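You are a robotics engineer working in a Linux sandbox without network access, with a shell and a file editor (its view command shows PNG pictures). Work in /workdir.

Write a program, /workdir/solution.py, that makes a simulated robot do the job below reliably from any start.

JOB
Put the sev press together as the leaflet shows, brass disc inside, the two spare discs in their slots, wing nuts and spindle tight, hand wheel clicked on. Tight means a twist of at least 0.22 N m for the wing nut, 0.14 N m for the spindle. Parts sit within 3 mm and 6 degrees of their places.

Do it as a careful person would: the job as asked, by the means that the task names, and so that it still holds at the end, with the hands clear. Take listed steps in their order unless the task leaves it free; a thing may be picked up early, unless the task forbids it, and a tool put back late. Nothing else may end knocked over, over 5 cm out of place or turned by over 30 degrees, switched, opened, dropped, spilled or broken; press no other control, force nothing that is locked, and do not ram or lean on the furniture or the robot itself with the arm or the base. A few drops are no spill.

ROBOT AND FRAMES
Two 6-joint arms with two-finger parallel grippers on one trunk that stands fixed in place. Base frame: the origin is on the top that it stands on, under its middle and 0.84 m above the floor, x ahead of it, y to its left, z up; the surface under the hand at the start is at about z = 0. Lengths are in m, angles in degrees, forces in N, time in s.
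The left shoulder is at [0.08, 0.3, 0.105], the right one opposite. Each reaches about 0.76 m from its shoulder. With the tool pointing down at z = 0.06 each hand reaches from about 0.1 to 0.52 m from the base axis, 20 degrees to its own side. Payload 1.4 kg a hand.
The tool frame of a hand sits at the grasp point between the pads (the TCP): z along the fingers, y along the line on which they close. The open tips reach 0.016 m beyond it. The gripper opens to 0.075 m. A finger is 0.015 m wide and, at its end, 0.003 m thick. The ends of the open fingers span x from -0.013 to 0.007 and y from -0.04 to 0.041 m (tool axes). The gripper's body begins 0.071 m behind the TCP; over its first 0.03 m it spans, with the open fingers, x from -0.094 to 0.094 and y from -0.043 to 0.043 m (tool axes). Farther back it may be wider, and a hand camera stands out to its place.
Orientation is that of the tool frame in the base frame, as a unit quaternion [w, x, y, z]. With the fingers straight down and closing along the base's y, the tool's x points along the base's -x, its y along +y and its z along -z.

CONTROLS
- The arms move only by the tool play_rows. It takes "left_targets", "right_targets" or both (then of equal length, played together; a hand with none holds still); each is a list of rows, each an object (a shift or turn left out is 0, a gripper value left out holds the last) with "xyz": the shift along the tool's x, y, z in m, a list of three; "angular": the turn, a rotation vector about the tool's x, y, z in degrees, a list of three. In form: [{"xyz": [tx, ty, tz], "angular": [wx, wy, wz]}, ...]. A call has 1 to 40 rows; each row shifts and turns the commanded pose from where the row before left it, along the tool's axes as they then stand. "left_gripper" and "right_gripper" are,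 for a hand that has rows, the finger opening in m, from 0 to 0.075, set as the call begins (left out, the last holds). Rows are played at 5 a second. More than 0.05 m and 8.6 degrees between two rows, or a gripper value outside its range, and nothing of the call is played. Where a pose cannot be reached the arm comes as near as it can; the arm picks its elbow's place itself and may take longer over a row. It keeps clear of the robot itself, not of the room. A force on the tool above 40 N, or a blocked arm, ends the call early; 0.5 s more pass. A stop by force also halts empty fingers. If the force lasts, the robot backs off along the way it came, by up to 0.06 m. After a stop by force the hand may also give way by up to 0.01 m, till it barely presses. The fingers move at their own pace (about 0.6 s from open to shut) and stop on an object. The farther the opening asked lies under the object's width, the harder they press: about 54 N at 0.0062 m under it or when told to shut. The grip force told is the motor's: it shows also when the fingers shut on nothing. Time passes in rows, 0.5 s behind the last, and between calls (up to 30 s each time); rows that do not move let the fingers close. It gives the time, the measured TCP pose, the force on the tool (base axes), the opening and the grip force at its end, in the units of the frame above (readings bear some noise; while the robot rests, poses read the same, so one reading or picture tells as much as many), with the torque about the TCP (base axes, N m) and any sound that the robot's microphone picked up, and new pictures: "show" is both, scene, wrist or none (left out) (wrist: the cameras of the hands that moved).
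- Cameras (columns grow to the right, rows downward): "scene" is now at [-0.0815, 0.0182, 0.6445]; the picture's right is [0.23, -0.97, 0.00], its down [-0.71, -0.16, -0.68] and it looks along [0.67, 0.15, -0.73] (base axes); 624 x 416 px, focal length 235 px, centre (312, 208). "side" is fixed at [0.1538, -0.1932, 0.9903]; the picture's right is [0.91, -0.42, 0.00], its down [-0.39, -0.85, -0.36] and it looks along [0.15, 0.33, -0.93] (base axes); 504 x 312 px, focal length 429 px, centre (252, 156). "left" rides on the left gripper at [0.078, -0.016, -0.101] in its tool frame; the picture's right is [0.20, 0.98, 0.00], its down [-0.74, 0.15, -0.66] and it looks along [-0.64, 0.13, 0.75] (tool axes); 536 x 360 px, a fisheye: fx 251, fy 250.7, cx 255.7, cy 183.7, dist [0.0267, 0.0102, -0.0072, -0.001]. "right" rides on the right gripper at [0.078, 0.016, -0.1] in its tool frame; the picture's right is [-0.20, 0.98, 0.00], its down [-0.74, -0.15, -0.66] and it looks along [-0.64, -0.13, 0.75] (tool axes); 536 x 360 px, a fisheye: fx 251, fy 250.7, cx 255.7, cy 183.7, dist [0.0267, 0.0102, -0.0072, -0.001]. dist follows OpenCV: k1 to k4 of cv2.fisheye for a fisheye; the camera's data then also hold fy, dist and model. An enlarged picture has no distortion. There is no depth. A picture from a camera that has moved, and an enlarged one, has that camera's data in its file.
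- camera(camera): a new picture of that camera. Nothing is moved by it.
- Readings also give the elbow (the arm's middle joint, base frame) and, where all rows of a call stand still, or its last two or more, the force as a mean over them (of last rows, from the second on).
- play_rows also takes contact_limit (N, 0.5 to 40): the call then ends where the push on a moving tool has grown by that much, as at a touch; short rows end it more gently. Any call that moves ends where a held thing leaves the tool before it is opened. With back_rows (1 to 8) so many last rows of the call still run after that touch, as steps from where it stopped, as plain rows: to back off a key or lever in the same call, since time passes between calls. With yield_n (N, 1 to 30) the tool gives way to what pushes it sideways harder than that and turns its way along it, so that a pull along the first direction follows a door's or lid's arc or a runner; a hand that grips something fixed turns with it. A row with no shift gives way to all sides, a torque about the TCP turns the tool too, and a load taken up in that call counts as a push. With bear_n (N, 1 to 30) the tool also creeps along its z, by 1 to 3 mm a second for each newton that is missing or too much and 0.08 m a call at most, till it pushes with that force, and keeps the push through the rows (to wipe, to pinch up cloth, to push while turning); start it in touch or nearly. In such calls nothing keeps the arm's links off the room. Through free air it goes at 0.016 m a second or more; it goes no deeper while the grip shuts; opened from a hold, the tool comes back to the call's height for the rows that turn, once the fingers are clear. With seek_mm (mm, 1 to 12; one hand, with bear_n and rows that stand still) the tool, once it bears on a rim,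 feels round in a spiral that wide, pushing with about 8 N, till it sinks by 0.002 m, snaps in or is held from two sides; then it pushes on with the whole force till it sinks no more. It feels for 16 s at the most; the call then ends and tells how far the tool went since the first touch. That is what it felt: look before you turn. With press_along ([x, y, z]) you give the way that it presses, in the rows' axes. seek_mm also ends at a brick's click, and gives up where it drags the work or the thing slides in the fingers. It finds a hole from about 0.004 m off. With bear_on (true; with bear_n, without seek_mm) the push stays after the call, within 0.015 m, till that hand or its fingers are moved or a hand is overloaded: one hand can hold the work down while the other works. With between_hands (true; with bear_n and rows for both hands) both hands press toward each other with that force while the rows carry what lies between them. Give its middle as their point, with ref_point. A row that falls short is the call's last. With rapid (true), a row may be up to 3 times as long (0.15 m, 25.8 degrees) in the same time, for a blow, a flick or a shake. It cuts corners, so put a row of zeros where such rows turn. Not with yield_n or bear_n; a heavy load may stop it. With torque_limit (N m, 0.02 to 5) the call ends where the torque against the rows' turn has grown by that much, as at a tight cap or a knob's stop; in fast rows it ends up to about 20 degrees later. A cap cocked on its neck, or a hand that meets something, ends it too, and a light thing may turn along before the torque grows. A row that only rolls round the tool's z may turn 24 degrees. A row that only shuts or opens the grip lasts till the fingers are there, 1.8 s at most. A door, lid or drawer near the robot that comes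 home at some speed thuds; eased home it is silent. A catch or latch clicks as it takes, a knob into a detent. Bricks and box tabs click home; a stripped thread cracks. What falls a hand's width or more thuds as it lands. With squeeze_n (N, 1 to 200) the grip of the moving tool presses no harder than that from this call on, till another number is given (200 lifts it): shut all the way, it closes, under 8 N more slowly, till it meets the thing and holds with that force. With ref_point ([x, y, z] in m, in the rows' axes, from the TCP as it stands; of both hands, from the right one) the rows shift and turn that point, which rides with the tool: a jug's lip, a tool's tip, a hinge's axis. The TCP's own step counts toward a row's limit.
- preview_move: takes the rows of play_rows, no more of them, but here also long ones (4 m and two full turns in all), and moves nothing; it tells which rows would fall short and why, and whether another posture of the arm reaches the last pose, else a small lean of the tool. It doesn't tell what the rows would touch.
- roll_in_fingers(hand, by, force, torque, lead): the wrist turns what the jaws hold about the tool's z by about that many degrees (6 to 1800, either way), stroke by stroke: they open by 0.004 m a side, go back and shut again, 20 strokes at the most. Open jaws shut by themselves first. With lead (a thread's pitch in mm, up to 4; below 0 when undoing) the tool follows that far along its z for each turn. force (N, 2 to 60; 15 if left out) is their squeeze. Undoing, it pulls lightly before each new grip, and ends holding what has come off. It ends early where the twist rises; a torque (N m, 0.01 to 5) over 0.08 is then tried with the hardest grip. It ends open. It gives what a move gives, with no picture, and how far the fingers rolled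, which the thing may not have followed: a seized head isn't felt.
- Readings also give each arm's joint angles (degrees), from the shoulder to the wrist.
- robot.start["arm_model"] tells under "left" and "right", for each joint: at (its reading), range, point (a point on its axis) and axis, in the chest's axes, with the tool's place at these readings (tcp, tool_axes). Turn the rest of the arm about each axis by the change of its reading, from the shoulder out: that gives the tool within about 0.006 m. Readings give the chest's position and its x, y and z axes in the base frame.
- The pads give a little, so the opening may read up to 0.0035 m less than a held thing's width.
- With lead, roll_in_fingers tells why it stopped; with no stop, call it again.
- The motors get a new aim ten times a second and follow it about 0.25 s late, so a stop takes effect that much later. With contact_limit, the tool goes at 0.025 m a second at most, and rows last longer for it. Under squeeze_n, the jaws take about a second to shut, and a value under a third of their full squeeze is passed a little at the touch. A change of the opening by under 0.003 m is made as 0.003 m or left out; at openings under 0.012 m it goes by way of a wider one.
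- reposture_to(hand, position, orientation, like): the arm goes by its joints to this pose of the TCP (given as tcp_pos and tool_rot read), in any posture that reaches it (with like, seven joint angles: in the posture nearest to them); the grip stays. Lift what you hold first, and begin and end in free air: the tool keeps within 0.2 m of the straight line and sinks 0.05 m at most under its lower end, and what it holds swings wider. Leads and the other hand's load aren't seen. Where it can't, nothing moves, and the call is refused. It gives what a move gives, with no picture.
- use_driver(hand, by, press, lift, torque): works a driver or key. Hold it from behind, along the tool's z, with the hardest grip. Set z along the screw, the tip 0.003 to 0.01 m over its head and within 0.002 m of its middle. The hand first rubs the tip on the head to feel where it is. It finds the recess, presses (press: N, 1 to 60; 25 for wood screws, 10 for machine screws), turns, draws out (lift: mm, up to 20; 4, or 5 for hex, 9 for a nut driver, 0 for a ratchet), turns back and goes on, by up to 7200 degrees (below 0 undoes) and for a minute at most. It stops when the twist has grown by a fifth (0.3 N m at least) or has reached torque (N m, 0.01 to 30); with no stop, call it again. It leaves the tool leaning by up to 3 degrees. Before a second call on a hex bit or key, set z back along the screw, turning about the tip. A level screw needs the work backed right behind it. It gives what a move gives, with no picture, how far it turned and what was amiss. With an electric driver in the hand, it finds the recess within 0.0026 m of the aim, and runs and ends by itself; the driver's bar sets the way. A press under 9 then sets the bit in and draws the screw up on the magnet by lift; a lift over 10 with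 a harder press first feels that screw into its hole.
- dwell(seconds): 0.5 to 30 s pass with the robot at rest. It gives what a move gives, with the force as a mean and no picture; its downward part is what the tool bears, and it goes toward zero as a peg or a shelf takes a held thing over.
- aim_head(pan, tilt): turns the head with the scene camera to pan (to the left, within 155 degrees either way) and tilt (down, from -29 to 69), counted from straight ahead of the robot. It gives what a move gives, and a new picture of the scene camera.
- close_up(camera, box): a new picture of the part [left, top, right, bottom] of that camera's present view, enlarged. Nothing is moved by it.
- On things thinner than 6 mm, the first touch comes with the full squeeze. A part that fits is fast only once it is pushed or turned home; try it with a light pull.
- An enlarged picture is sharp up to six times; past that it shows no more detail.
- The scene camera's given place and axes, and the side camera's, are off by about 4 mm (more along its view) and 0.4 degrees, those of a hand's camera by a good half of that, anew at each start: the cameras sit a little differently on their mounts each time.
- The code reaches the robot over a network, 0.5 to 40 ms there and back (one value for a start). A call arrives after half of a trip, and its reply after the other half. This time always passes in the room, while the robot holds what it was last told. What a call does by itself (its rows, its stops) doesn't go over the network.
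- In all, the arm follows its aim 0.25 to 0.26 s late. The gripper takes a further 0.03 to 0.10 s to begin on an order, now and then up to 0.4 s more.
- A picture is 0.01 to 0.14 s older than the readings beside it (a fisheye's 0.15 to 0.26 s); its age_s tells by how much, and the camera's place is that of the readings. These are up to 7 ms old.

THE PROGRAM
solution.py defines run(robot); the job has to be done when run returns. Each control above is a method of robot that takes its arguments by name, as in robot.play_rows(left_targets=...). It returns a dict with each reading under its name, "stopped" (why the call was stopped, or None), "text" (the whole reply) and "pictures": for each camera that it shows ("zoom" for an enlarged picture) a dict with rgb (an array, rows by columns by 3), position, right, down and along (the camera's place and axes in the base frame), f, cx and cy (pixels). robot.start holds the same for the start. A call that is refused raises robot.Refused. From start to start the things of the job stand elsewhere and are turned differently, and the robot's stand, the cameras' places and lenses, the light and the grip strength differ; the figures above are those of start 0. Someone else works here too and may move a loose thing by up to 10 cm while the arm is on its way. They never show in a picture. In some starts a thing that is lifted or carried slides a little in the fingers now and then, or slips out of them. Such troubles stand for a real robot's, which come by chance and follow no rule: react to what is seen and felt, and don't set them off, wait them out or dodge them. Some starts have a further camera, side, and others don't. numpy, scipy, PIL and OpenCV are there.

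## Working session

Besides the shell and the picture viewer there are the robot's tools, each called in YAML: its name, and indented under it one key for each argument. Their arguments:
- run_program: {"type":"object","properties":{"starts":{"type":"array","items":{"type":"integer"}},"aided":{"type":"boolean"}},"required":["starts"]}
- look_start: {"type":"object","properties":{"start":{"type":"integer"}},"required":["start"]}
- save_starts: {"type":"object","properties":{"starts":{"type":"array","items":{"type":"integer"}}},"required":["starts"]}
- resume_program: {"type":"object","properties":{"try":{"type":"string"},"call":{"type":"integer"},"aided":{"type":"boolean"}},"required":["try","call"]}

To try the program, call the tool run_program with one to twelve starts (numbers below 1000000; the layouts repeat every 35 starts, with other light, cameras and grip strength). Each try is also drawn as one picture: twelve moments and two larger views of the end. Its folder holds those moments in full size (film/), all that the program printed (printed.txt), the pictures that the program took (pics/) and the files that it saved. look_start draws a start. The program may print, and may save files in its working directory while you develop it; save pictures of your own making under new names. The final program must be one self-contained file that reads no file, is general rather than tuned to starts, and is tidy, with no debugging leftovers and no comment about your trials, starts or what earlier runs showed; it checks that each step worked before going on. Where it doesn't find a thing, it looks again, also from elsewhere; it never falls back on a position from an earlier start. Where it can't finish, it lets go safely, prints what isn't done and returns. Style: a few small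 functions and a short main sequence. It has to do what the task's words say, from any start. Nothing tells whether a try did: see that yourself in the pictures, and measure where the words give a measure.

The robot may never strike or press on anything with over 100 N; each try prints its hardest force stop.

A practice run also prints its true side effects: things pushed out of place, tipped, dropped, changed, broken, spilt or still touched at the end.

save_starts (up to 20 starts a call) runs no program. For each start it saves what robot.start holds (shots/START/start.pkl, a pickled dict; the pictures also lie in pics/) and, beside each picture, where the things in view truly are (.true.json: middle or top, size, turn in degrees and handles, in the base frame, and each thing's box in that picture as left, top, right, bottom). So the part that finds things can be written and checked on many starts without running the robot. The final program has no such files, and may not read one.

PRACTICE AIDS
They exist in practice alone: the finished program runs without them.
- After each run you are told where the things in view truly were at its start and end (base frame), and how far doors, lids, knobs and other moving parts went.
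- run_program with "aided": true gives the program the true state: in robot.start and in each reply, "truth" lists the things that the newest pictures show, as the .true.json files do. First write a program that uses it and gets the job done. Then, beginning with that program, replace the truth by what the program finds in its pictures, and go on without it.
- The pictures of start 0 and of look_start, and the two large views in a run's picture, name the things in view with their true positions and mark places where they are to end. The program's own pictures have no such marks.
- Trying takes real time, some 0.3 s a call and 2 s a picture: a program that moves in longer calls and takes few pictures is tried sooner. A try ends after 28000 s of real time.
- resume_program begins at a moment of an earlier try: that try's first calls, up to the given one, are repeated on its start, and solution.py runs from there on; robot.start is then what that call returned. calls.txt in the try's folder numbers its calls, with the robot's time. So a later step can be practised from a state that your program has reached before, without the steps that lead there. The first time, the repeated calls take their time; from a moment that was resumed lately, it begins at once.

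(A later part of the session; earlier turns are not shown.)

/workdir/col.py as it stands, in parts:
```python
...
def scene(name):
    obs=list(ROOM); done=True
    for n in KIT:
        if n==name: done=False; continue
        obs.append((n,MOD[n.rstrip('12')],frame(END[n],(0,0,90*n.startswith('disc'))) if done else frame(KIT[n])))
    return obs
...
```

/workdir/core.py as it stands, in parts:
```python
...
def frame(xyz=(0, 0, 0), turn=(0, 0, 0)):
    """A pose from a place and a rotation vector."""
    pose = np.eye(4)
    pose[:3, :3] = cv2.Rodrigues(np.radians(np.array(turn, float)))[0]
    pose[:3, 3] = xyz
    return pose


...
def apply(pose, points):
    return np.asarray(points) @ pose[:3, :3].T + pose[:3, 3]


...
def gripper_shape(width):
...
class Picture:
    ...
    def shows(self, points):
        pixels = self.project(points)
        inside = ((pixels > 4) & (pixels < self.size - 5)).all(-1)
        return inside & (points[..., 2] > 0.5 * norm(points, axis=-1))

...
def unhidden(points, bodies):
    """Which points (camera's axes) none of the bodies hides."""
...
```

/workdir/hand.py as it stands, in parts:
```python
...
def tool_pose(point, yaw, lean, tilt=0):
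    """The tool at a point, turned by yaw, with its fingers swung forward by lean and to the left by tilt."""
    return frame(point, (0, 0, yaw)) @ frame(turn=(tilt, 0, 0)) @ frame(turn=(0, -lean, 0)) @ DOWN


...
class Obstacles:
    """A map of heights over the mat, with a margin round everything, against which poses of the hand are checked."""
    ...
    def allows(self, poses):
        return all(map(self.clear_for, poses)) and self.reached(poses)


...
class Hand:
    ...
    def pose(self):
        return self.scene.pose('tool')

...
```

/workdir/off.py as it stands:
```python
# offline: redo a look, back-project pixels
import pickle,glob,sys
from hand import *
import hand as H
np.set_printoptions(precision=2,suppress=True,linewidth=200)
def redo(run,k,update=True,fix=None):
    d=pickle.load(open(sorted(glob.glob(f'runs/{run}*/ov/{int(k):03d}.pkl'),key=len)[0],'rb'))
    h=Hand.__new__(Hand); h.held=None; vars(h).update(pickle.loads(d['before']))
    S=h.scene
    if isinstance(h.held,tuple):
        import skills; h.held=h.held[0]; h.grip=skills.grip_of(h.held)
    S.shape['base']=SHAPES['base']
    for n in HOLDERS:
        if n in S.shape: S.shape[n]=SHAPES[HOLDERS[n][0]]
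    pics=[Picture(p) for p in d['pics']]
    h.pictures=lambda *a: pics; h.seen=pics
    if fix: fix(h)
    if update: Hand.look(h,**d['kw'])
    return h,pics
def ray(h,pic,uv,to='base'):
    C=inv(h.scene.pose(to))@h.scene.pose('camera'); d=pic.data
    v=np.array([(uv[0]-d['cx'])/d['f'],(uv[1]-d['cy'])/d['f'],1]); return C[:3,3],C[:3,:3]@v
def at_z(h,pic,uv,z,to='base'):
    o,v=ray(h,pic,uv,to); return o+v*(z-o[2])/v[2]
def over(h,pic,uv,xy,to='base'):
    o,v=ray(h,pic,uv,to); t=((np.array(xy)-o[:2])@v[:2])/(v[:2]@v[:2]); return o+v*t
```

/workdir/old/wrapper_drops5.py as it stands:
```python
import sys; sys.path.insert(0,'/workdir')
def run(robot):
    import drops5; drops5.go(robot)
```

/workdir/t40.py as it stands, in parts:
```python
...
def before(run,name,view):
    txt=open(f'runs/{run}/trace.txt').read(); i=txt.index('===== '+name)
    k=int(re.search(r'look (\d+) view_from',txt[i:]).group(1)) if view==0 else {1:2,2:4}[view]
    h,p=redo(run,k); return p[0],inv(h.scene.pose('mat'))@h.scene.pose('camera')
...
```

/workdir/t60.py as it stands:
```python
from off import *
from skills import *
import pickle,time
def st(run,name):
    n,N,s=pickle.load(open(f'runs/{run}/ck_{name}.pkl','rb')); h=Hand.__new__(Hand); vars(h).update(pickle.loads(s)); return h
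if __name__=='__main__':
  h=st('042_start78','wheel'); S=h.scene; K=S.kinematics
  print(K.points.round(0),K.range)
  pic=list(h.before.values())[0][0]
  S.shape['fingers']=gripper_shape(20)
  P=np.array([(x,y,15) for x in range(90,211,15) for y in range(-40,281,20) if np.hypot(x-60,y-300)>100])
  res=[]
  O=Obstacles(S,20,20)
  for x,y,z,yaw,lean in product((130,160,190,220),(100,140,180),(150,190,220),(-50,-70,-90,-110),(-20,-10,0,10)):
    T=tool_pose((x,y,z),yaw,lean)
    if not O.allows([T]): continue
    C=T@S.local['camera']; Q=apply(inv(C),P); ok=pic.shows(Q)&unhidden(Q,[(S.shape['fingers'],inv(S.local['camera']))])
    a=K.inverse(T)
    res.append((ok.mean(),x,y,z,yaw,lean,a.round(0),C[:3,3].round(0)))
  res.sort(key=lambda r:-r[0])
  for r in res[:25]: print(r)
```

run_program:
  starts: [0,1,2,3,4,5]
  aided: true

```text
start 0: the program ran to its end; ended at 792 s after 602 calls; force stops 0; side effects: none; picture: runs/047_start0/film.png
truly, at the start (base frame, m): press base middle [0.369, 0.083, 0.092], turned -90.0 degrees; catch bowl middle [0.256, 0.377, 0.021], turned -90.0 degrees; black spacer middle [0.341, 0.382, 0.033], turned -90.0 degrees; black spacer middle [0.341, 0.327, 0.033], turned -90.0 degrees; disc cradle middle [0.491, 0.318, 0.026], turned -90.0 degrees; brass sev disc middle [0.413, 0.388, 0.018], turned -90.0 degrees; steel star disc middle [0.418, 0.218, 0.033], turned -180.0 degrees; copper ribbon disc middle [0.418, 0.258, 0.033], turned -180.0 degrees; red sealing ring middle [0.413, 0.318, 0.018], turned -90.0 degrees; brass barrel middle [0.256, 0.277, 0.043], turned -90.0 degrees; piston middle [0.249, 0.2, 0.035], turned -90.0 degrees; top bridge middle [0.492, 0.088, 0.025], turned -90.0 degrees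; wing nut middle [0.25, 0.057, 0.018], turned 0.0 degrees; wing nut middle [0.25, 0.007, 0.018], turned 0.0 degrees; spindle middle [0.341, 0.267, 0.039], turned -90.0 degrees; black hand wheel middle [0.25, 0.124, 0.02], turned -90.0 degrees
truly, at the end (base frame, m): press base middle [0.369, 0.083, 0.092], turned -90.0 degrees; catch bowl middle [0.377, 0.083, 0.035], turned 129.0 degrees; black spacer middle [0.376, 0.145, 0.047], turned 171.0 degrees; black spacer middle [0.377, 0.02, 0.047], turned -111.0 degrees; disc cradle middle [0.377, 0.082, 0.081], turned -90.0 degrees; brass sev disc middle [0.378, 0.083, 0.079], turned 100.0 degrees; steel star disc middle [0.328, 0.112, 0.047], turned 90.0 degrees; copper ribbon disc middle [0.326, 0.05, 0.047], turned 59.0 degrees; red sealing ring middle [0.377, 0.083, 0.083], turned 177.0 degrees; brass barrel middle [0.376, 0.083, 0.119], turned -130.0 degrees; piston middle [0.378, 0.083, 0.108], turned -130.0 degrees; top bridge middle [0.377, 0.083, 0.164], turned 90.0 degrees; wing nut middle [0.25, 0.057, 0.018], turned 0.0 degrees; wing nut middle [0.25, 0.007, 0.018], turned 0.0 degrees; spindle middle [0.341, 0.267, 0.039], turned -90.0 degrees; black hand wheel middle [0.25, 0.124, 0.02], turned -90.0 degrees
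LAID cradle (94, 205, 5) 26
 found [93 207 23] tilt 11 #257 L49 141s
 spare 3 point [20 20 12] 113
  true [([470, 289, 23], 12)] est [469 288 21]
OK cradle
LAID bridge (82, 4, 10) 22
 found [79 7 22] tilt 11 #494 L91 135s
 spare 57 point [0 0 14] None
  true [([457, 89, 22], 11)] est [456 89 20]
bridge: the fingers have missed the bridge
 found [-127 212 17] tilt 0 #569 L102 91s
OK bridge

start 1: the program ran to its end; ended at 531 s after 476 calls; force stops 0; side effects: none; picture: runs/047_start1/film.png
truly, at the start (base frame, m): press base middle [0.367, 0.169, 0.092], turned -91.0 degrees; catch bowl middle [0.26, 0.466, 0.021], turned -91.0 degrees; black spacer middle [0.345, 0.469, 0.033], turned -91.0 degrees; black spacer middle [0.344, 0.414, 0.033], turned -91.0 degrees; disc cradle middle [0.494, 0.402, 0.026], turned -91.0 degrees; brass sev disc middle [0.417, 0.473, 0.018], turned -91.0 degrees; steel star disc middle [0.419, 0.303, 0.033], turned 179.0 degrees; copper ribbon disc middle [0.42, 0.343, 0.033], turned 179.0 degrees; red sealing ring middle [0.416, 0.403, 0.018], turned -91.0 degrees; brass barrel middle [0.258, 0.366, 0.043], turned -91.0 degrees; piston middle [0.25, 0.289, 0.035], turned -91.0 degrees; top bridge middle [0.49, 0.172, 0.025], turned -91.0 degrees; wing nut middle [0.248, 0.146, 0.018], turned -1.0 degrees; wing nut middle [0.247, 0.096, 0.018], turned -1.0 degrees; spindle middle [0.343, 0.354, 0.039], turned -91.0 degrees; black hand wheel middle [0.249, 0.213, 0.02], turned -91.0 degrees
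truly, at the end (base frame, m): press base middle [0.368, 0.169, 0.092], turned -91.0 degrees; catch bowl middle [0.377, 0.169, 0.035], turned 130.0 degrees; black spacer middle [0.377, 0.231, 0.047], turned -140.0 degrees; black spacer middle [0.375, 0.106, 0.047], turned -120.0 degrees; disc cradle middle [0.376, 0.168, 0.081], turned -91.0 degrees; brass sev disc middle [0.376, 0.169, 0.079], turned 99.0 degrees; steel star disc middle [0.327, 0.2, 0.048], turned 89.0 degrees; copper ribbon disc middle [0.326, 0.137, 0.048], turned 89.0 degrees; red sealing ring middle [0.376, 0.169, 0.083], turned -179.0 degrees; brass barrel middle [0.377, 0.169, 0.119], turned -131.0 degrees; top bridge middle [0.376, 0.169, 0.164], turned -91.0 degrees; wing nut middle [0.248, 0.146, 0.018], turned -1.0 degrees; wing nut middle [0.247, 0.096, 0.018], turned -1.0 degrees; spindle middle [0.343, 0.354, 0.039], turned -91.0 degrees; black hand wheel middle [0.249, 0.213, 0.02], turned -91.0 degrees; steel cashew bowl middle [0.27, -0.355, 0.02], turned -90.0 degrees
LAID cradle (85, 200, 0) 26
 found [86 201 27] tilt 6 #251 L49 150s
OK cradle
no way to lay bridge
OK bridge

start 2: the program ran to its end; ended at 1333 s after 658 calls; force stops 0; side effects: none; picture: runs/047_start2/film.png
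truly, at the start (base frame, m): press base middle [0.354, 0.172, 0.092], turned -84.0 degrees; catch bowl middle [0.211, 0.453, 0.021], turned -84.0 degrees; black spacer middle [0.294, 0.468, 0.033], turned -84.0 degrees; black spacer middle [0.3, 0.413, 0.033], turned -84.0 degrees; disc cradle middle [0.451, 0.419, 0.026], turned -84.0 degrees; brass sev disc middle [0.366, 0.48, 0.018], turned -84.0 degrees; steel star disc middle [0.389, 0.312, 0.033], turned -174.0 degrees; copper ribbon disc middle [0.385, 0.352, 0.033], turned -174.0 degrees; red sealing ring middle [0.373, 0.411, 0.018], turned -84.0 degrees; brass barrel middle [0.221, 0.354, 0.043], turned -84.0 degrees; piston middle [0.223, 0.277, 0.035], turned -84.0 degrees; top bridge middle [0.476, 0.191, 0.025], turned -84.0 degrees; wing nut middle [0.238, 0.135, 0.018], turned 6.0 degrees; wing nut middle [0.244, 0.085, 0.018], turned 6.0 degrees; spindle middle [0.307, 0.353, 0.039], turned -84.0 degrees; black hand wheel middle [0.231, 0.201, 0.02], turned -84.0 degrees
truly, at the end (base frame, m): press base middle [0.354, 0.172, 0.092], turned -84.0 degrees; catch bowl middle [0.362, 0.173, 0.035], turned 136.0 degrees; black spacer middle [0.356, 0.235, 0.047], turned -124.0 degrees; black spacer middle [0.369, 0.111, 0.047], turned -105.0 degrees; disc cradle middle [0.363, 0.174, 0.081], turned -84.0 degrees; brass sev disc middle [0.362, 0.174, 0.079], turned 107.0 degrees; steel star disc middle [0.31, 0.201, 0.048], turned 96.0 degrees; copper ribbon disc middle [0.317, 0.136, 0.048], turned 96.0 degrees; red sealing ring middle [0.362, 0.174, 0.083], turned -173.0 degrees; brass barrel middle [0.362, 0.175, 0.119], turned -105.0 degrees; piston middle [0.362, 0.175, 0.108], turned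 -134.0 degrees; top bridge middle [0.506, 0.184, 0.022], turned -88.0 degrees; wing nut middle [0.238, 0.134, 0.018], turned 6.0 degrees; wing nut middle [0.244, 0.085, 0.018], turned 6.0 degrees; spindle middle [0.307, 0.353, 0.039], turned -84.0 degrees; black hand wheel middle [0.231, 0.201, 0.02], turned -84.0 degrees
LAID cradle (37, 104, 5) 26
 found [37 105 30] tilt 1 #252 L48 158s
 spare 3 point [20 20 12] 113
  true [([388, 281, 31], 1)] est [404 282 29]
OK cradle
LAID bridge (140, -6, -5) 22
 found [140 -6 17] tilt 0 #505 L93 168s
bridge: the bridge is not in sight
 found [140 -6 17] tilt 0 #544 L99 152s
bridge: the bridge is not in sight
 found [140 -6 17] tilt 0 #581 L105 146s
bridge: the bridge is not in sight
 found [140 -6 17] tilt 0 #621 L111 198s
bridge: the bridge is not in sight
 found [140 -6 17] tilt 0 #657 L117 155s
bridge: the bridge is not in sight
FAILED bridge
  true [([506, 184, 22], 22)] est [517 183 14]

start 3: the program ran to its end; ended at 755 s after 512 calls; force stops 0; side effects: none; picture: runs/047_start3/film.png
truly, at the start (base frame, m): press base middle [0.35, 0.063, 0.092], turned -89.0 degrees; catch bowl middle [0.231, 0.355, 0.021], turned -89.0 degrees; black spacer middle [0.316, 0.362, 0.033], turned -89.0 degrees; black spacer middle [0.317, 0.307, 0.033], turned -89.0 degrees; disc cradle middle [0.467, 0.301, 0.026], turned -89.0 degrees; brass sev disc middle [0.388, 0.369, 0.018], turned -89.0 degrees; steel star disc middle [0.397, 0.199, 0.033], turned -179.0 degrees; copper ribbon disc middle [0.396, 0.239, 0.033], turned -179.0 degrees; red sealing ring middle [0.389, 0.299, 0.018], turned -89.0 degrees; brass barrel middle [0.233, 0.255, 0.043], turned -89.0 degrees; piston middle [0.228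, 0.178, 0.035], turned -89.0 degrees; top bridge middle [0.473, 0.071, 0.025], turned -89.0 degrees; wing nut middle [0.232, 0.035, 0.018], turned 1.0 degrees; wing nut middle [0.233, -0.015, 0.018], turned 1.0 degrees; spindle middle [0.319, 0.247, 0.039], turned -89.0 degrees; black hand wheel middle [0.23, 0.102, 0.02], turned -89.0 degrees
truly, at the end (base frame, m): press base middle [0.35, 0.063, 0.092], turned -89.0 degrees; catch bowl middle [0.358, 0.064, 0.035], turned 131.0 degrees; black spacer middle [0.357, 0.125, 0.047], turned -117.0 degrees; black spacer middle [0.36, 0.001, 0.047], turned -135.0 degrees; disc cradle middle [0.358, 0.062, 0.081], turned -89.0 degrees; brass sev disc middle [0.358, 0.063, 0.079], turned 101.0 degrees; steel star disc middle [0.308, 0.092, 0.048], turned 91.0 degrees; copper ribbon disc middle [0.31, 0.029, 0.048], turned 91.0 degrees; red sealing ring middle [0.358, 0.063, 0.083], turned -179.0 degrees; brass barrel middle [0.357, 0.062, 0.119], turned -129.0 degrees; piston middle [0.358, 0.063, 0.108], turned -159.0 degrees; top bridge middle [0.441, 0.071, 0.023], turned -88.0 degrees; wing nut middle [0.232, 0.035, 0.018], turned 1.0 degrees; wing nut middle [0.233, -0.015, 0.018], turned 1.0 degrees; spindle middle [0.319, 0.247, 0.039], turned -89.0 degrees; black hand wheel middle [0.23, 0.102, 0.02], turned -89.0 degrees
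lay failed it has slipped from the fingers
 found [105 228 25] tilt 0 #232 L48 102s
OK cradle
LAID bridge (84, 4, 0) 22
 found [84 4 17] tilt 0 #474 L92 170s
bridge: the bridge is not in sight
 found [-32 6 17] tilt 0 #499 L96 103s
bridge: no room to take the bridge
bridge: no room to take the bridge
bridge: no room to take the bridge
bridge: no room to take the bridge
FAILED bridge
  true [([441, 71, 23], 13)] est [332 61 17]

start 4: the program ran to its end; ended at 1067 s after 677 calls; force stops 0; side effects: none; picture: runs/047_start4/film.png
truly, at the start (base frame, m): press base middle [0.368, 0.077, 0.092], turned -84.0 degrees; catch bowl middle [0.228, 0.36, 0.021], turned -84.0 degrees; black spacer middle [0.312, 0.373, 0.033], turned -84.0 degrees; black spacer middle [0.317, 0.318, 0.033], turned -84.0 degrees; disc cradle middle [0.467, 0.323, 0.026], turned -84.0 degrees; brass sev disc middle [0.383, 0.385, 0.018], turned -84.0 degrees; steel star disc middle [0.405, 0.216, 0.033], turned -174.0 degrees; copper ribbon disc middle [0.401, 0.256, 0.033], turned -174.0 degrees; red sealing ring middle [0.39, 0.315, 0.018], turned -84.0 degrees; brass barrel middle [0.238, 0.26, 0.043], turned -84.0 degrees; piston middle [0.238, 0.183, 0.035], turned -84.0 degrees; top bridge middle [0.49, 0.094, 0.025], turned -84.0 degrees; wing nut middle [0.252, 0.041, 0.018], turned 6.0 degrees; wing nut middle [0.257, -0.009, 0.018], turned 6.0 degrees; spindle middle [0.323, 0.259, 0.039], turned -84.0 degrees; black hand wheel middle [0.246, 0.107, 0.02], turned -84.0 degrees
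truly, at the end (base frame, m): press base middle [0.368, 0.077, 0.092], turned -84.0 degrees; catch bowl middle [0.376, 0.08, 0.035], turned 135.0 degrees; black spacer middle [0.371, 0.139, 0.047], turned -125.0 degrees; black spacer middle [0.382, 0.016, 0.047], turned -100.0 degrees; disc cradle middle [0.377, 0.078, 0.081], turned -84.0 degrees; brass sev disc middle [0.377, 0.079, 0.079], turned 104.0 degrees; steel star disc middle [0.324, 0.104, 0.048], turned 96.0 degrees; copper ribbon disc middle [0.331, 0.043, 0.048], turned 96.0 degrees; red sealing ring middle [0.377, 0.078, 0.083], turned -177.0 degrees; brass barrel middle [0.376, 0.079, 0.119], turned -115.0 degrees; piston middle [0.377, 0.078, 0.108], turned -113.0 degrees; top bridge middle [0.458, 0.088, 0.023], turned -96.0 degrees; wing nut middle [0.252, 0.04, 0.018], turned 6.0 degrees; wing nut middle [0.257, -0.009, 0.018], turned 6.0 degrees; spindle middle [0.323, 0.259, 0.039], turned -84.0 degrees; black hand wheel middle [0.246, 0.107, 0.02], turned -84.0 degrees
LAID cradle (72, 165, -10) 26
 found [74 168 28] tilt 6 #263 L48 154s
OK cradle
LAID bridge (88, 0, -12) 22
 found [87 -0 17] tilt 0 #497 L92 158s
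bridge: the bridge is not in sight
 found [86 -0 17] tilt 0 #534 L98 157s
bridge: the bridge is not in sight
 found [85 1 23] tilt 12 #559 L102 86s
 spare 58 point [0 0 14] None
  true [([460, 88, 23], 13)] est [471 91 21]
bridge: no free way
 spare 58 point [0 0 14] None
  true [([459, 88, 23], 12)] est [470 90 21]
bridge: no free way
 spare 58 point [0 0 14] None
  true [([459, 88, 23], 12)] est [469 89 21]
bridge: no free way
FAILED bridge
  true [([458, 88, 23], 12)] est [470 90 21]

start 5: the program ran to its end; ended at 933 s after 798 calls; force stops 0; side effects: none; picture: runs/047_start5/film.png
truly, at the start (base frame, m): press base middle [0.351, 0.071, 0.092], turned -83.0 degrees; catch bowl middle [0.203, 0.349, 0.021], turned -83.0 degrees; black spacer middle [0.287, 0.365, 0.033], turned -83.0 degrees; black spacer middle [0.294, 0.31, 0.033], turned -83.0 degrees; disc cradle middle [0.444, 0.319, 0.026], turned -83.0 degrees; brass sev disc middle [0.358, 0.379, 0.018], turned -83.0 degrees; steel star disc middle [0.384, 0.211, 0.033], turned -173.0 degrees; copper ribbon disc middle [0.379, 0.251, 0.033], turned -173.0 degrees; red sealing ring middle [0.366, 0.31, 0.018], turned -83.0 degrees; brass barrel middle [0.216, 0.25, 0.043], turned -83.0 degrees; piston middle [0.218, 0.173, 0.035], turned -83.0 degrees; top bridge middle [0.473, 0.091, 0.025], turned -83.0 degrees; wing nut middle [0.237, 0.031, 0.018], turned 7.0 degrees; wing nut middle [0.243, -0.019, 0.018], turned 7.0 degrees; spindle middle [0.301, 0.251, 0.039], turned -83.0 degrees; black hand wheel middle [0.228, 0.097, 0.02], turned -83.0 degrees
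truly, at the end (base frame, m): press base middle [0.351, 0.071, 0.092], turned -83.0 degrees; catch bowl middle [0.361, 0.071, 0.035], turned 139.0 degrees; black spacer middle [0.352, 0.133, 0.047], turned -115.0 degrees; black spacer middle [0.367, 0.01, 0.047], turned -113.0 degrees; disc cradle middle [0.36, 0.071, 0.081], turned -83.0 degrees; brass sev disc middle [0.36, 0.072, 0.079], turned 107.0 degrees; steel star disc middle [0.307, 0.095, 0.048], turned 97.0 degrees; copper ribbon disc middle [0.315, 0.035, 0.048], turned 98.0 degrees; red sealing ring middle [0.36, 0.071, 0.083], turned -173.0 degrees; brass barrel middle [0.36, 0.072, 0.119], turned -113.0 degrees; piston middle [0.36, 0.071, 0.108], turned -131.0 degrees; top bridge middle [0.434, 0.109, 0.022], turned -71.0 degrees; wing nut middle [0.237, 0.031, 0.018], turned 7.0 degrees; wing nut middle [0.243, -0.019, 0.018], turned 7.0 degrees; spindle middle [0.301, 0.251, 0.039], turned -83.0 degrees; black hand wheel middle [0.228, 0.097, 0.02], turned -83.0 degrees
LAID cradle (88, 212, -8) 26
 found [90 211 27] tilt 6 #248 L49 143s
OK cradle
piston: it has slipped from the fingers
 found [-128 120 36] tilt 0 #467 L85 26s
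piston: it has slipped from the fingers
 found [-129 121 36] tilt 0 #515 L93 5s
LAID bridge (80, 25, 15) 22
 found [78 27 22] tilt 10 #598 L107 103s
 spare 58 point [0 0 14] None
  true [([434, 108, 22], 11)] est [443 114 21]
bridge: no free way
 spare 58 point [0 0 14] None
  true [([434, 108, 22], 11)] est [443 113 20]
bridge: no free way
 spare 58 point [0 0 14] None
  true [([434, 108, 22], 11)] est [443 112 20]
bridge: no free way
 spare 58 point [0 0 14] None
  true [([434, 107, 22], 11)] est [444 111 20]
bridge: no free way
 spare 58 point [0 0 14] None
  true [([434, 108, 22], 11)] est [443 111 20]
bridge: no free way
FAILED bridge
  true [([434, 109, 22], 11)] est [443 112 20]
```

```bash
cd /workdir && cp solution.py old/wrapper_drops5.py && cp old/sol_v11.py solution.py
L=$(grep -o "look [0-9]*" runs/047_start2/trace.txt | tail -1); echo $L; ls runs/047_start2/pics/*.png | sed 's/.*\///' | sort -n | tail -28 | tr '\n' ' '; echo; ls runs/047_start3/pics/*.png | sed 's/.*\///' | sort -n | tail -60 | tr '\n' ' '
```

```text
look 117
680_zoom.png 681_zoom.png 682_zoom.png 684_left.png 685_left.png 686_zoom.png 687_zoom.png 688_zoom.png 689_zoom.png 690_zoom.png 692_left.png 693_left.png 694_zoom.png 695_zoom.png 696_zoom.png 697_zoom.png 698_zoom.png 701_left.png 702_left.png 703_zoom.png 704_zoom.png 705_zoom.png 707_left.png 708_left.png 709_zoom.png 710_zoom.png 711_zoom.png 712_scene.png 
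482_zoom.png 484_left.png 485_left.png 487_zoom.png 488_zoom.png 489_zoom.png 490_zoom.png 491_zoom.png 493_left.png 494_left.png 496_zoom.png 497_zoom.png 498_zoom.png 499_zoom.png 500_zoom.png 502_left.png 503_left.png 505_zoom.png 506_zoom.png 507_zoom.png 508_zoom.png 509_zoom.png 511_left.png 512_left.png 513_zoom.png 514_zoom.png 515_zoom.png 516_zoom.png 517_zoom.png 520_left.png 522_left.png 523_left.png 524_zoom.png 525_zoom.png 526_zoom.png 527_zoom.png 529_left.png 530_left.png 532_zoom.png 533_zoom.png 534_zoom.png 535_zoom.png 536_zoom.png 538_left.png 539_left.png 540_zoom.png 541_zoom.png 542_zoom.png 543_zoom.png 544_zoom.png 547_left.png 548_left.png 549_zoom.png 551_left.png 552_left.png 553_zoom.png 555_left.png 556_left.png 557_zoom.png 558_scene.png 
```

```bash
cd /workdir && grep -n "===== bridge" -A200 runs/047_start0/trace.txt | cut -c1-170 | sed -n '22,62p'
```

```text
370-#471 t514 travel n1 tool [-99.0 140.4 179.5 29.5 167.4 -2.5] miss [0.6 0.0 -0.6] w19.5/0 F[-0.2 0.1 0.0] Tz0.0   
371-   look 89 view_from bridge fit 0.38 base 0.56 at [81.9 4.8 8.1 0.0 -0.1 12.0] 
372-#479 t546 travel n4 tool [-70.1 239.4 165.6 0.3 177.4 0.1] miss [-0.8 -0.9 0.5] w19.5/0 F[-0.3 0.0 -1.8] Tz0.0   
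373-   look 90 view_from bridge fit 0.41 base 0.59 at [81.7 4.8 8.1 0.0 -0.1 11.7] 
374-#487 t579 travel n9 tool [-89.0 12.0 149.5 93.0 146.5 -5.8] miss [0.7 1.6 -0.5] w19.5/0 F[-1.4 0.4 -0.9] Tz-0.01   
375-   look 91 view_from bridge fit 0.40 base 0.64 at [81.6 4.9 8.1 0.0 -0.1 11.7] 
376-#496 t631 travel n17 tool [73.3 12.3 87.0 -80.8 158.6 -15.9] miss [0.7 -1.6 2.9] w41.6/0 F[0.5 0.3 -0.2] Tz-0.02   
377-   look 92 grasp bridge fit 0.86 base 0.67 at [82.4 6.5 13.2 -0.5 -12.3 10.5] 
378-#499 t632 grasp n3 tool [78.1 10.4 53.1 -81.4 157.6 -15.2] miss [0.8 -0.3 1.7] w41.6/0 F[-0.3 0.0 0.0] Tz0.01   
379-   look 93 grasp bridge fit 0.85 base 0.61 at [82.4 6.4 13.1 -0.5 -12.4 10.6] 
380-#502 t633 approach n1 tool [79.5 10.5 43.8 -81.8 157.5 -15.1] miss [0.4 0.6 -1.2] w41.6/0 F[0.8 -0.3 0.9] Tz0.01   
381-#503 t634 approach n1 tool [78.5 9.7 40.8 -82.0 157.7 -15.2] miss [-0.7 -0.0 -0.4] w41.6/0 F[-2.3 2.4 -1.2] Tz0.05   
382-#504 t635 approach n1 tool [79.7 9.9 38.4 -81.8 157.2 -15.3] miss [0.6 0.3 -1.6] w41.6/0 F[-1.6 0.2 0.1] Tz-0.01   
383-#505 t635 approach n1 tool [79.0 9.2 38.2 -81.6 157.3 -15.3] miss [-0.2 -0.5 -0.8] w41.6/0 F[1.3 -0.7 0.7] Tz-0.05   
384-#506 t636 approach n1 tool [79.1 9.4 38.2 -81.6 157.3 -15.3] miss [-0.1 -0.2 -0.8] w41.6/0 F[0.0 0.8 -0.1] Tz-0.06   
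385-#507 t637 approach n1 tool [79.1 10.4 38.1 -81.8 157.4 -15.3] miss [-0.1 0.8 -0.9] w41.6/0 F[-2.2 0.5 -0.9] Tz0.0   
386-#508 t638 approach n1 tool [77.8 9.1 38.6 -81.8 157.4 -15.2] miss [-1.3 -0.7 -0.3] w41.6/0 F[0.0 -0.7 -0.1] Tz-0.02   
387-#509 t640 grasp n0 tool [77.1 10.4 38.7 -82.0 157.3 -14.5] miss  w24.8/26 F[0.1 0.3 -0.8] Tz0.01   
388-   look 94 grasp bridge fit 0.81 base 0.63 at [79.9 7.5 12.8 0.2 -12.5 10.6] inhand [0.2 0.2 -0.7 15.8 -26.2 107.6]
389-#512 t641 lay_aside n4 bridge [77.3 8.0 52.0 0.3 -11.9 10.5] miss [-1.9 0.6 -5.7] w24.8/26 F[0.1 -0.6 -1.5] Tz-0.03   
390-#513 t651 travel n25 bridge [-136.0 210.9 58.5 -3.8 -10.8 -21.0] miss [0.6 -1.1 -0.0] w24.8/26 F[-0.2 -0.1 -1.9] Tz0.02   
391-   look 95 set_down bridge fit 0.78 base 0.64 at [-134.8 210.5 58.3 -3.7 -11.0 -20.9] inhand [0.2 0.2 -0.7 15.6 -26.0 107.5]
392-#516 t652 approach n1 bridge [-133.4 211.7 49.8 -3.6 -10.8 -21.1] miss [2.7 -0.2 1.6] w24.8/26 F[0.1 -0.3 -1.0] Tz-0.02   
393-#517 t653 approach n1 bridge [-136.3 211.4 44.0 -3.7 -9.8 -20.8] miss [0.1 -0.7 -0.8] w24.8/26 F[-0.4 0.1 -1.9] Tz-0.04   
394-#518 t654 approach n1 bridge [-136.1 211.8 42.8 -3.6 -10.0 -20.9] miss [0.3 -0.3 0.3] w24.8/26 F[0.7 0.1 -1.1] Tz-0.01   
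395-#519 t654 approach n1 bridge [-136.7 212.4 42.1 -3.6 -10.0 -20.8] miss [-0.2 0.3 0.1] w24.8/26 F[0.3 -0.3 -0.8] Tz-0.02   
396-#520 t655 approach n1 bridge [-136.3 212.1 33.7 -3.5 -10.1 -20.9] miss [0.1 -0.2 0.3] w24.8/26 F[0.6 -0.8 -0.2] Tz0.03   
397-#521 t656 approach n1 bridge [-136.7 212.4 29.7 -3.5 -10.1 -20.8] miss [-0.3 0.1 -0.3] w24.8/26 F[1.0 -0.2 -0.6] Tz-0.01   
398-#522 t656 approach n1 bridge [-136.4 212.1 29.0 -3.5 -10.2 -20.9] miss [-0.0 -0.2 0.6] w24.8/26 F[0.2 0.0 -1.8] Tz-0.01   
399-#523 t657 approach n1 bridge [-136.1 212.3 28.5 -3.5 -10.2 -20.8] miss [0.3 0.0 0.4] w24.8/26 F[-0.1 -0.9 -0.6] Tz0.0   
400-#524 t658 approach n1 bridge [-136.9 213.1 19.9 -3.5 -10.1 -20.8] miss [-0.7 0.8 -0.2] w24.8/26 F[0.3 -1.0 0.0] Tz0.02   
401-#525 t659 approach n1 bridge [-136.2 212.7 15.8 -3.5 -10.1 -20.9] miss [0.2 0.2 -0.8] w24.8/26 F[1.7 1.0 -0.7] Tz-0.01   
402-#526 t659 approach n1 bridge [-135.9 212.2 15.4 -3.5 -10.1 -20.9] miss [0.4 -0.2 0.4] w24.8/26 F[-0.4 0.7 -0.8] Tz-0.04   
403-#527 t660 set_down n1 bridge [-136.7 212.4 12.7 -3.4 -10.1 -20.8] miss [-0.8 0.2 0.3] w24.8/26 F[0.7 0.5 -1.8] Tz-0.01   
404-#528 t661 release n1 bridge [-136.7 212.4 12.7 -3.5 -10.0 -20.8] miss [-0.0 0.0 -0.0] w24.8/26 F[-0.1 0.3 -1.2] Tz0.01   
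405-#529 t662 release n0 tool [-137.6 216.3 38.3 36.1 -172.8 13.9] miss  w33.7/0 F[0.2 0.3 -0.9] Tz0.0   
406-#530 t663 release n4 tool [-140.9 218.4 62.2 36.2 -172.3 13.8] miss [-1.6 -1.1 -0.9] w33.7/0 F[0.6 -0.4 -0.1] Tz0.02   
407-#531 t665 travel n6 tool [-99.3 140.8 180.4 29.0 167.3 -2.8] miss [0.7 0.7 0.3] w20.1/0 F[0.0 0.4 0.4] Tz-0.01   
408-   look 96 view_from bridge fit 0.69 base 0.56 at [-137.3 210.9 13.4 -3.5 -10.1 -21.8] 
409-#533 t669 travel n15 tool [-147.9 208.4 86.6 -120.2 105.0 13.5] miss [-0.1 0.2 2.2] w42.2/0 F[0.0 -0.6 -0.2] Tz-0.02   
410-   look 97 grasp bridge fit 0.44 base 0.00 at [-135.9 211.7 13.5 -3.5 -10.1 -21.7] 
```

```bash
cd /workdir
grep -n "^def \|^class " core.py | tr '\n' ';' | cut -c1-1500; echo; sed -n '/^def search/,$p' core.py; sed -n '/^class Solid/,/^class Wire/p' core.py
```

```text
17:class Trouble(Exception):;21:class Slip(Trouble):;27:def frame(xyz=(0, 0, 0), turn=(0, 0, 0)):;35:def turn_of(pose):;41:def yaw_of(pose):;45:def spin(yaw):;49:def raised(pose, height):;53:def apply(pose, points):;57:def adjoint(pose):;63:def apart(a, b):;68:def between(start, goal, step, angle=8.0):;75:def circle(radius, x=0, y=0, corners=32):;80:def rect(x0, x1, y0, y1):;84:def at_height(outline, z):;88:def planes_of(points):;92:class Solid:;136:class Wire:;151:def tube(radius, z0, z1, bore=0, y=0, corners=32, **options):;155:def lozenge(half_width, half_end):;161:def gripper_shape(width):;171:def finger_outline(width):;208:class Picture:;272:def edge_points(picture, shape, pose, gap=4):;286:def unhidden(points, bodies):;301:class Kinematics:;350:def read_pose(reply):;358:class Scene:;480:def own_edges(picture, shape, seen):;488:def search(picture, camera, shape, centre, span, yaws, step=2.0):;501:def best_of(found, count, gap=36):;510:class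 Changes:;

def search(picture, camera, shape, centre, span, yaws, step=2.0):
    """The best fit of an upright shape, as (score, pose), for each yaw and each tile within span of a pose."""
    count = np.ceil(span / step / 20 - 0.5)
    tiles, grid = np.arange(-count, count + 1) * 20 * step, np.mgrid[-10:11, -10:11, :1].reshape(3, -1).T * step
    for x, y, yaw in product(tiles, tiles, yaws):
        pose = frame((x, y, 0)) @ centre @ spin(yaw)
        points, normals = own_edges(picture, shape, inv(camera) @ pose)
        if len(points) > 12:
            skip = 1 + len(points) // 150
            scores = picture.agreement(points[::skip] + (grid @ camera[:3, :3])[:, None], normals[::skip])
            yield scores.max(), frame(grid[scores.argmax()]) @ pose


def best_of(found, count, gap=36):
    """The poses of the best fits that differ clearly from each other."""
    poses = []
    for _, pose in sorted(found, key=lambda fit: -fit[0]):
        if len(poses) < count and all(apart(pose, other) > gap for other in poses):
            poses.append(pose)
    return poses


class Changes:
    """What is new in a picture since an earlier one, apart from some bodies. Each comes with its camera's pose."""

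    def __init__(self, picture, camera, earlier, earlier_camera, ignored):
        self.picture, self.camera, rays = picture, camera, picture.rays()
        self.rays = rays @ camera[:3, :3].T
        pixels = earlier.project(apply(inv(earlier_camera), self.on_level(self.rays, 15))) - 0.5
        old = cv2.remap(earlier.image, pixels.astype(np.float32), None, cv2.INTER_LINEAR)
        old, new = (light - 0.8 * light.mean(2, keepdims=True) for light in np.log([old + 15, picture.image + 15]))
        excess = norm(np.maximum(cv2.erode(old, None) - new, new - cv2.dilate(old, None)).clip(0), axis=2)
        hidden = ~unhidden(500 * rays.reshape(-1, 3), ignored).reshape(excess.shape)
        hidden |= ((pixels < 2) | (pixels > picture.size - 3)).any(2) | (rays[..., 2] < 0.5)
        self.gain = ((excess - 0.12) / 0.15).clip(-0.4, 1) * (1 - cv2.dilate(np.float32(hidden), None, iterations=8))
        self.grain = picture.grain[1:-1, 1:-1] * cv2.dilate(np.float32(self.gain > 0), None, iterations=4)

    def on_level(self, rays, height):
        return self.camera[:3, 3] + rays * (self.camera[2, 3] - height) / np.maximum(-rays[..., 2:], 0.1)

    def spots(self, near, count):
        """The directions of the largest changed patches, of those near a point rather than far ones."""
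        weight = cv2.GaussianBlur(self.gain.clip(0), (0, 0), 12)
        ground = self.on_level(self.rays, 15)
        for _ in range(count):
            peak = np.unravel_index((weight * np.exp(-norm(ground - near, axis=2) / 120)).argmax(), weight.shape)
            if weight[peak] > 0.02:
                yield self.rays[peak]
            weight = weight * (norm(ground - ground[peak], axis=2) > 40)

    def match(self, shape, surface, pose):
        """Shifts a shape to where it best covers the change and follows its edges. Returns (score, pose)."""
        picture, seen = self.picture, inv(self.camera) @ pose
        points, normals = own_edges(picture, shape, seen)
        shifts = np.mgrid[-20:21:2, -20:21:2, :1].reshape(3, -1).T
        middle = apply(seen, surface.mean(0))
        moves = picture.project(middle + shifts @ self.camera[:3, :3]) - picture.project(middle)
        cells = np.unique(picture.project(apply(seen, surface)) // 4, axis=0) * 4 + 2

        def read(image, pixels):
            pixels = (pixels + moves[:, None]).clip(0, picture.size - 1).astype(int)
            return image[pixels[..., 1], pixels[..., 0]]

        edges = (read(self.grain, picture.project(points)) @ (normals @ (1, -1j)) ** 2).real
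        scores = read(self.gain, cells).sum(1) + 1.5 * edges
        return scores.max(), frame(shifts[scores.argmax()]) @ pose
class Solid:
    """A convex prism with holes. Edges: t top, b bottom, s sides, h rims of holes."""

    def __init__(self, outline, z0, z1, holes=(), top=None, pose=np.eye(4), edges='tbsh'):
        self.low = apply(pose, at_height(outline, z0))
        self.high = apply(pose, at_height(outline if top is None else top, z1))
        self.corners = np.r_[self.low, self.high]
        self.centre = self.corners.mean(0)
        self.radius = norm(self.corners - self.centre, axis=1).max()
        self.planes = planes_of(self.corners)
        taper = 1 if top is None else norm(outline) / norm(top)
        self.holes = [planes_of(apply(pose, np.r_[at_height(h * taper, z0 - 1), at_height(h, z1 + 1)])) for h in holes]
        rims = [apply(pose, at_height(h, z1)) for h in holes]
        self.loops = [self.high] * ('t' in edges) + [self.low] * ('b' in edges) + rims * ('h' in edges)
        self.sides = 's' in edges

    def segments(self, eye):
        found = [np.stack([loop, np.roll(loop, -1, 0)], 1) for loop in self.loops]
        normal = np.cross(np.roll(self.low, -1, 0) - self.low, self.high - self.low)
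        normal /= norm(normal, axis=1)[:, None]
        facing = ((eye - self.low) * normal).sum(1) > 0
        shown = (facing != np.roll(facing, 1)) | ((normal * np.roll(normal, 1, 0)).sum(1) < 0.5)
        return np.concatenate(found + [np.stack([self.low, self.high], 1)[shown & self.sides]])

    def hides(self, points, eye):
        length = norm(eye - points, axis=1)
        ray = (eye - points) / length[:, None]
        near = norm(np.cross(ray, self.centre - eye), axis=1) < self.radius

        def crossing(planes):
            slope = ray[near] @ planes[:, :3].T
            slope[np.abs(slope) < 1e-9] = 1e-9
            t = -(points[near] @ planes[:, :3].T + planes[:, 3]) / slope
            first, last = np.where(slope < 0, t, 0).max(1), np.where(slope > 0, t, 1e9).min(1)
            return first.clip(0), np.minimum(last, length[near])

        enter, leave = crossing(self.planes)
        depth = leave - enter
        for a, b in map(crossing, self.holes):
            depth = depth - (np.minimum(leave, b) - np.maximum(enter, a)).clip(0)
        near[near] = depth > 0.3
        return near


class Wire:
```

```bash
cd /workdir && cat > t74.py <<'E'
# choose a view of the ground behind the press
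from t60 import *
from multiprocessing import Pool
P=np.array([(x,y,16) for x in range(60,171,15) for y in range(-105,136,20)])
HS=[st(f'042_start{k}','wheel') for k in (70,71,72,75,76,77,79,80)]
def score(a):
    x,y,z,yaw,lean=a; V=tool_pose((x,y,z),yaw,lean); h=HS[0]; S=h.scene; pic=list(h.before.values())[0][0]
    for hh,O in zip(HS,OS):
        if not O.allows([hh.scene.pose('mat')@frame(s)@V for s in ((0,0,0),)]): return None
    C=V@S.local['camera']; Q=apply(inv(C),P); view=inv(S.pose('mat')@C)
    things=[(gripper_shape(20),inv(S.local['camera']))]+[(S.shape[n],view@S.pose(n)) for n in S.shape if S.parent[n]=='base' or n=='base']
    ok=pic.shows(Q)&unhidden(Q,things)
    return round(ok.mean(),2),a,C[:3,3].round(0)
OS=[Obstacles(h.scene,20,25) for h in HS]
if __name__=='__main__':
    A=list(product((40,70,100,130),(60,100,140,180),(130,160,190,220),(-30,-50,-70,-90,-110),(5,15,25,35)))
    with Pool(2) as p: R=[r for r in p.map(score,A) if r]
    R.sort(key=lambda r:-r[0]); print(len(R))
    for r in R[:22]: print(*r)
E
export OMP_NUM_THREADS=1 OPENBLAS_NUM_THREADS=1; time timeout 550 python t74.py
```

```text
261
1.0 (40, 140, 160, -70, 35) [-18. 252. 198.]
1.0 (70, 140, 130, -50, 35) [-23. 225. 168.]
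1.0 (70, 140, 160, -50, 25) [-18. 219. 219.]
1.0 (70, 140, 190, -50, 25) [-18. 219. 249.]
1.0 (70, 180, 130, -50, 35) [-23. 265. 168.]
1.0 (70, 180, 160, -30, 15) [-29. 218. 238.]
1.0 (70, 180, 160, -50, 25) [-18. 259. 219.]
1.0 (70, 180, 160, -50, 35) [-23. 265. 198.]
1.0 (70, 180, 190, -50, 25) [-18. 259. 249.]
1.0 (100, 100, 130, -30, 15) [  1. 138. 208.]
1.0 (100, 140, 130, -30, 15) [  1. 178. 208.]
1.0 (100, 140, 130, -50, 25) [ 12. 219. 189.]
1.0 (100, 140, 130, -70, 35) [ 42. 252. 168.]
1.0 (100, 140, 160, -30, 15) [  1. 178. 238.]
1.0 (100, 180, 130, -30, 15) [  1. 218. 208.]
1.0 (100, 180, 130, -30, 25) [ -9. 224. 189.]
1.0 (100, 180, 130, -50, 25) [ 12. 259. 189.]
1.0 (100, 180, 130, -50, 35) [  7. 265. 168.]
1.0 (100, 180, 130, -70, 35) [ 42. 292. 168.]
1.0 (100, 180, 160, -50, 25) [ 12. 259. 219.]
1.0 (130, 180, 130, -30, 15) [ 31. 218. 208.]
1.0 (130, 180, 130, -50, 25) [ 42. 259. 189.]
real	0m6.038s
user	0m8.842s
sys	0m0.583s
```

```bash
cd /workdir && sed -i 's/ok=pic.shows(Q)&unhidden(Q,things)/ok=pic.shows(Q)\&unhidden(Q,things)\&(Q[:,2]>0.56*norm(Q,axis=1))/; s/return round(ok.mean(),2),a,/return round(ok.mean()-norm(Q,axis=1).mean()\/1000,3),round(ok.mean(),2),a,/; s/A=list(product.*/A=list(product((50,70,90,110),(60,80,100,120,140),(120,135),(-20,-35,-50,-65,-80),(0,8,15,22,30)))/' t74.py; export OMP_NUM_THREADS=1 OPENBLAS_NUM_THREADS=1; timeout 550 python t74.py | head -14
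```

```text
359
0.753 1.0 (110, 100, 120, -20, 15) [  6. 120. 198.]
0.744 1.0 (110, 120, 120, -20, 15) [  6. 140. 198.]
0.736 1.0 (90, 100, 120, -35, 15) [ -5. 147. 198.]
0.735 1.0 (90, 120, 120, -20, 15) [-14. 140. 198.]
0.735 0.99 (110, 100, 120, -35, 15) [ 15. 147. 198.]
0.734 1.0 (90, 100, 120, -50, 22) [  4. 176. 185.]
0.734 0.98 (110, 80, 120, -35, 15) [ 15. 127. 198.]
0.734 1.0 (110, 120, 120, -35, 15) [ 15. 167. 198.]
0.734 1.0 (110, 140, 120, -20, 15) [  6. 160. 198.]
0.733 1.0 (110, 120, 135, -20, 15) [  6. 140. 213.]
0.732 0.99 (90, 80, 120, -35, 8) [  3. 121. 211.]
0.731 0.99 (110, 100, 135, -20, 15) [  6. 120. 213.]
0.73 0.99 (90, 100, 120, -35, 22) [-12. 152. 185.]
```

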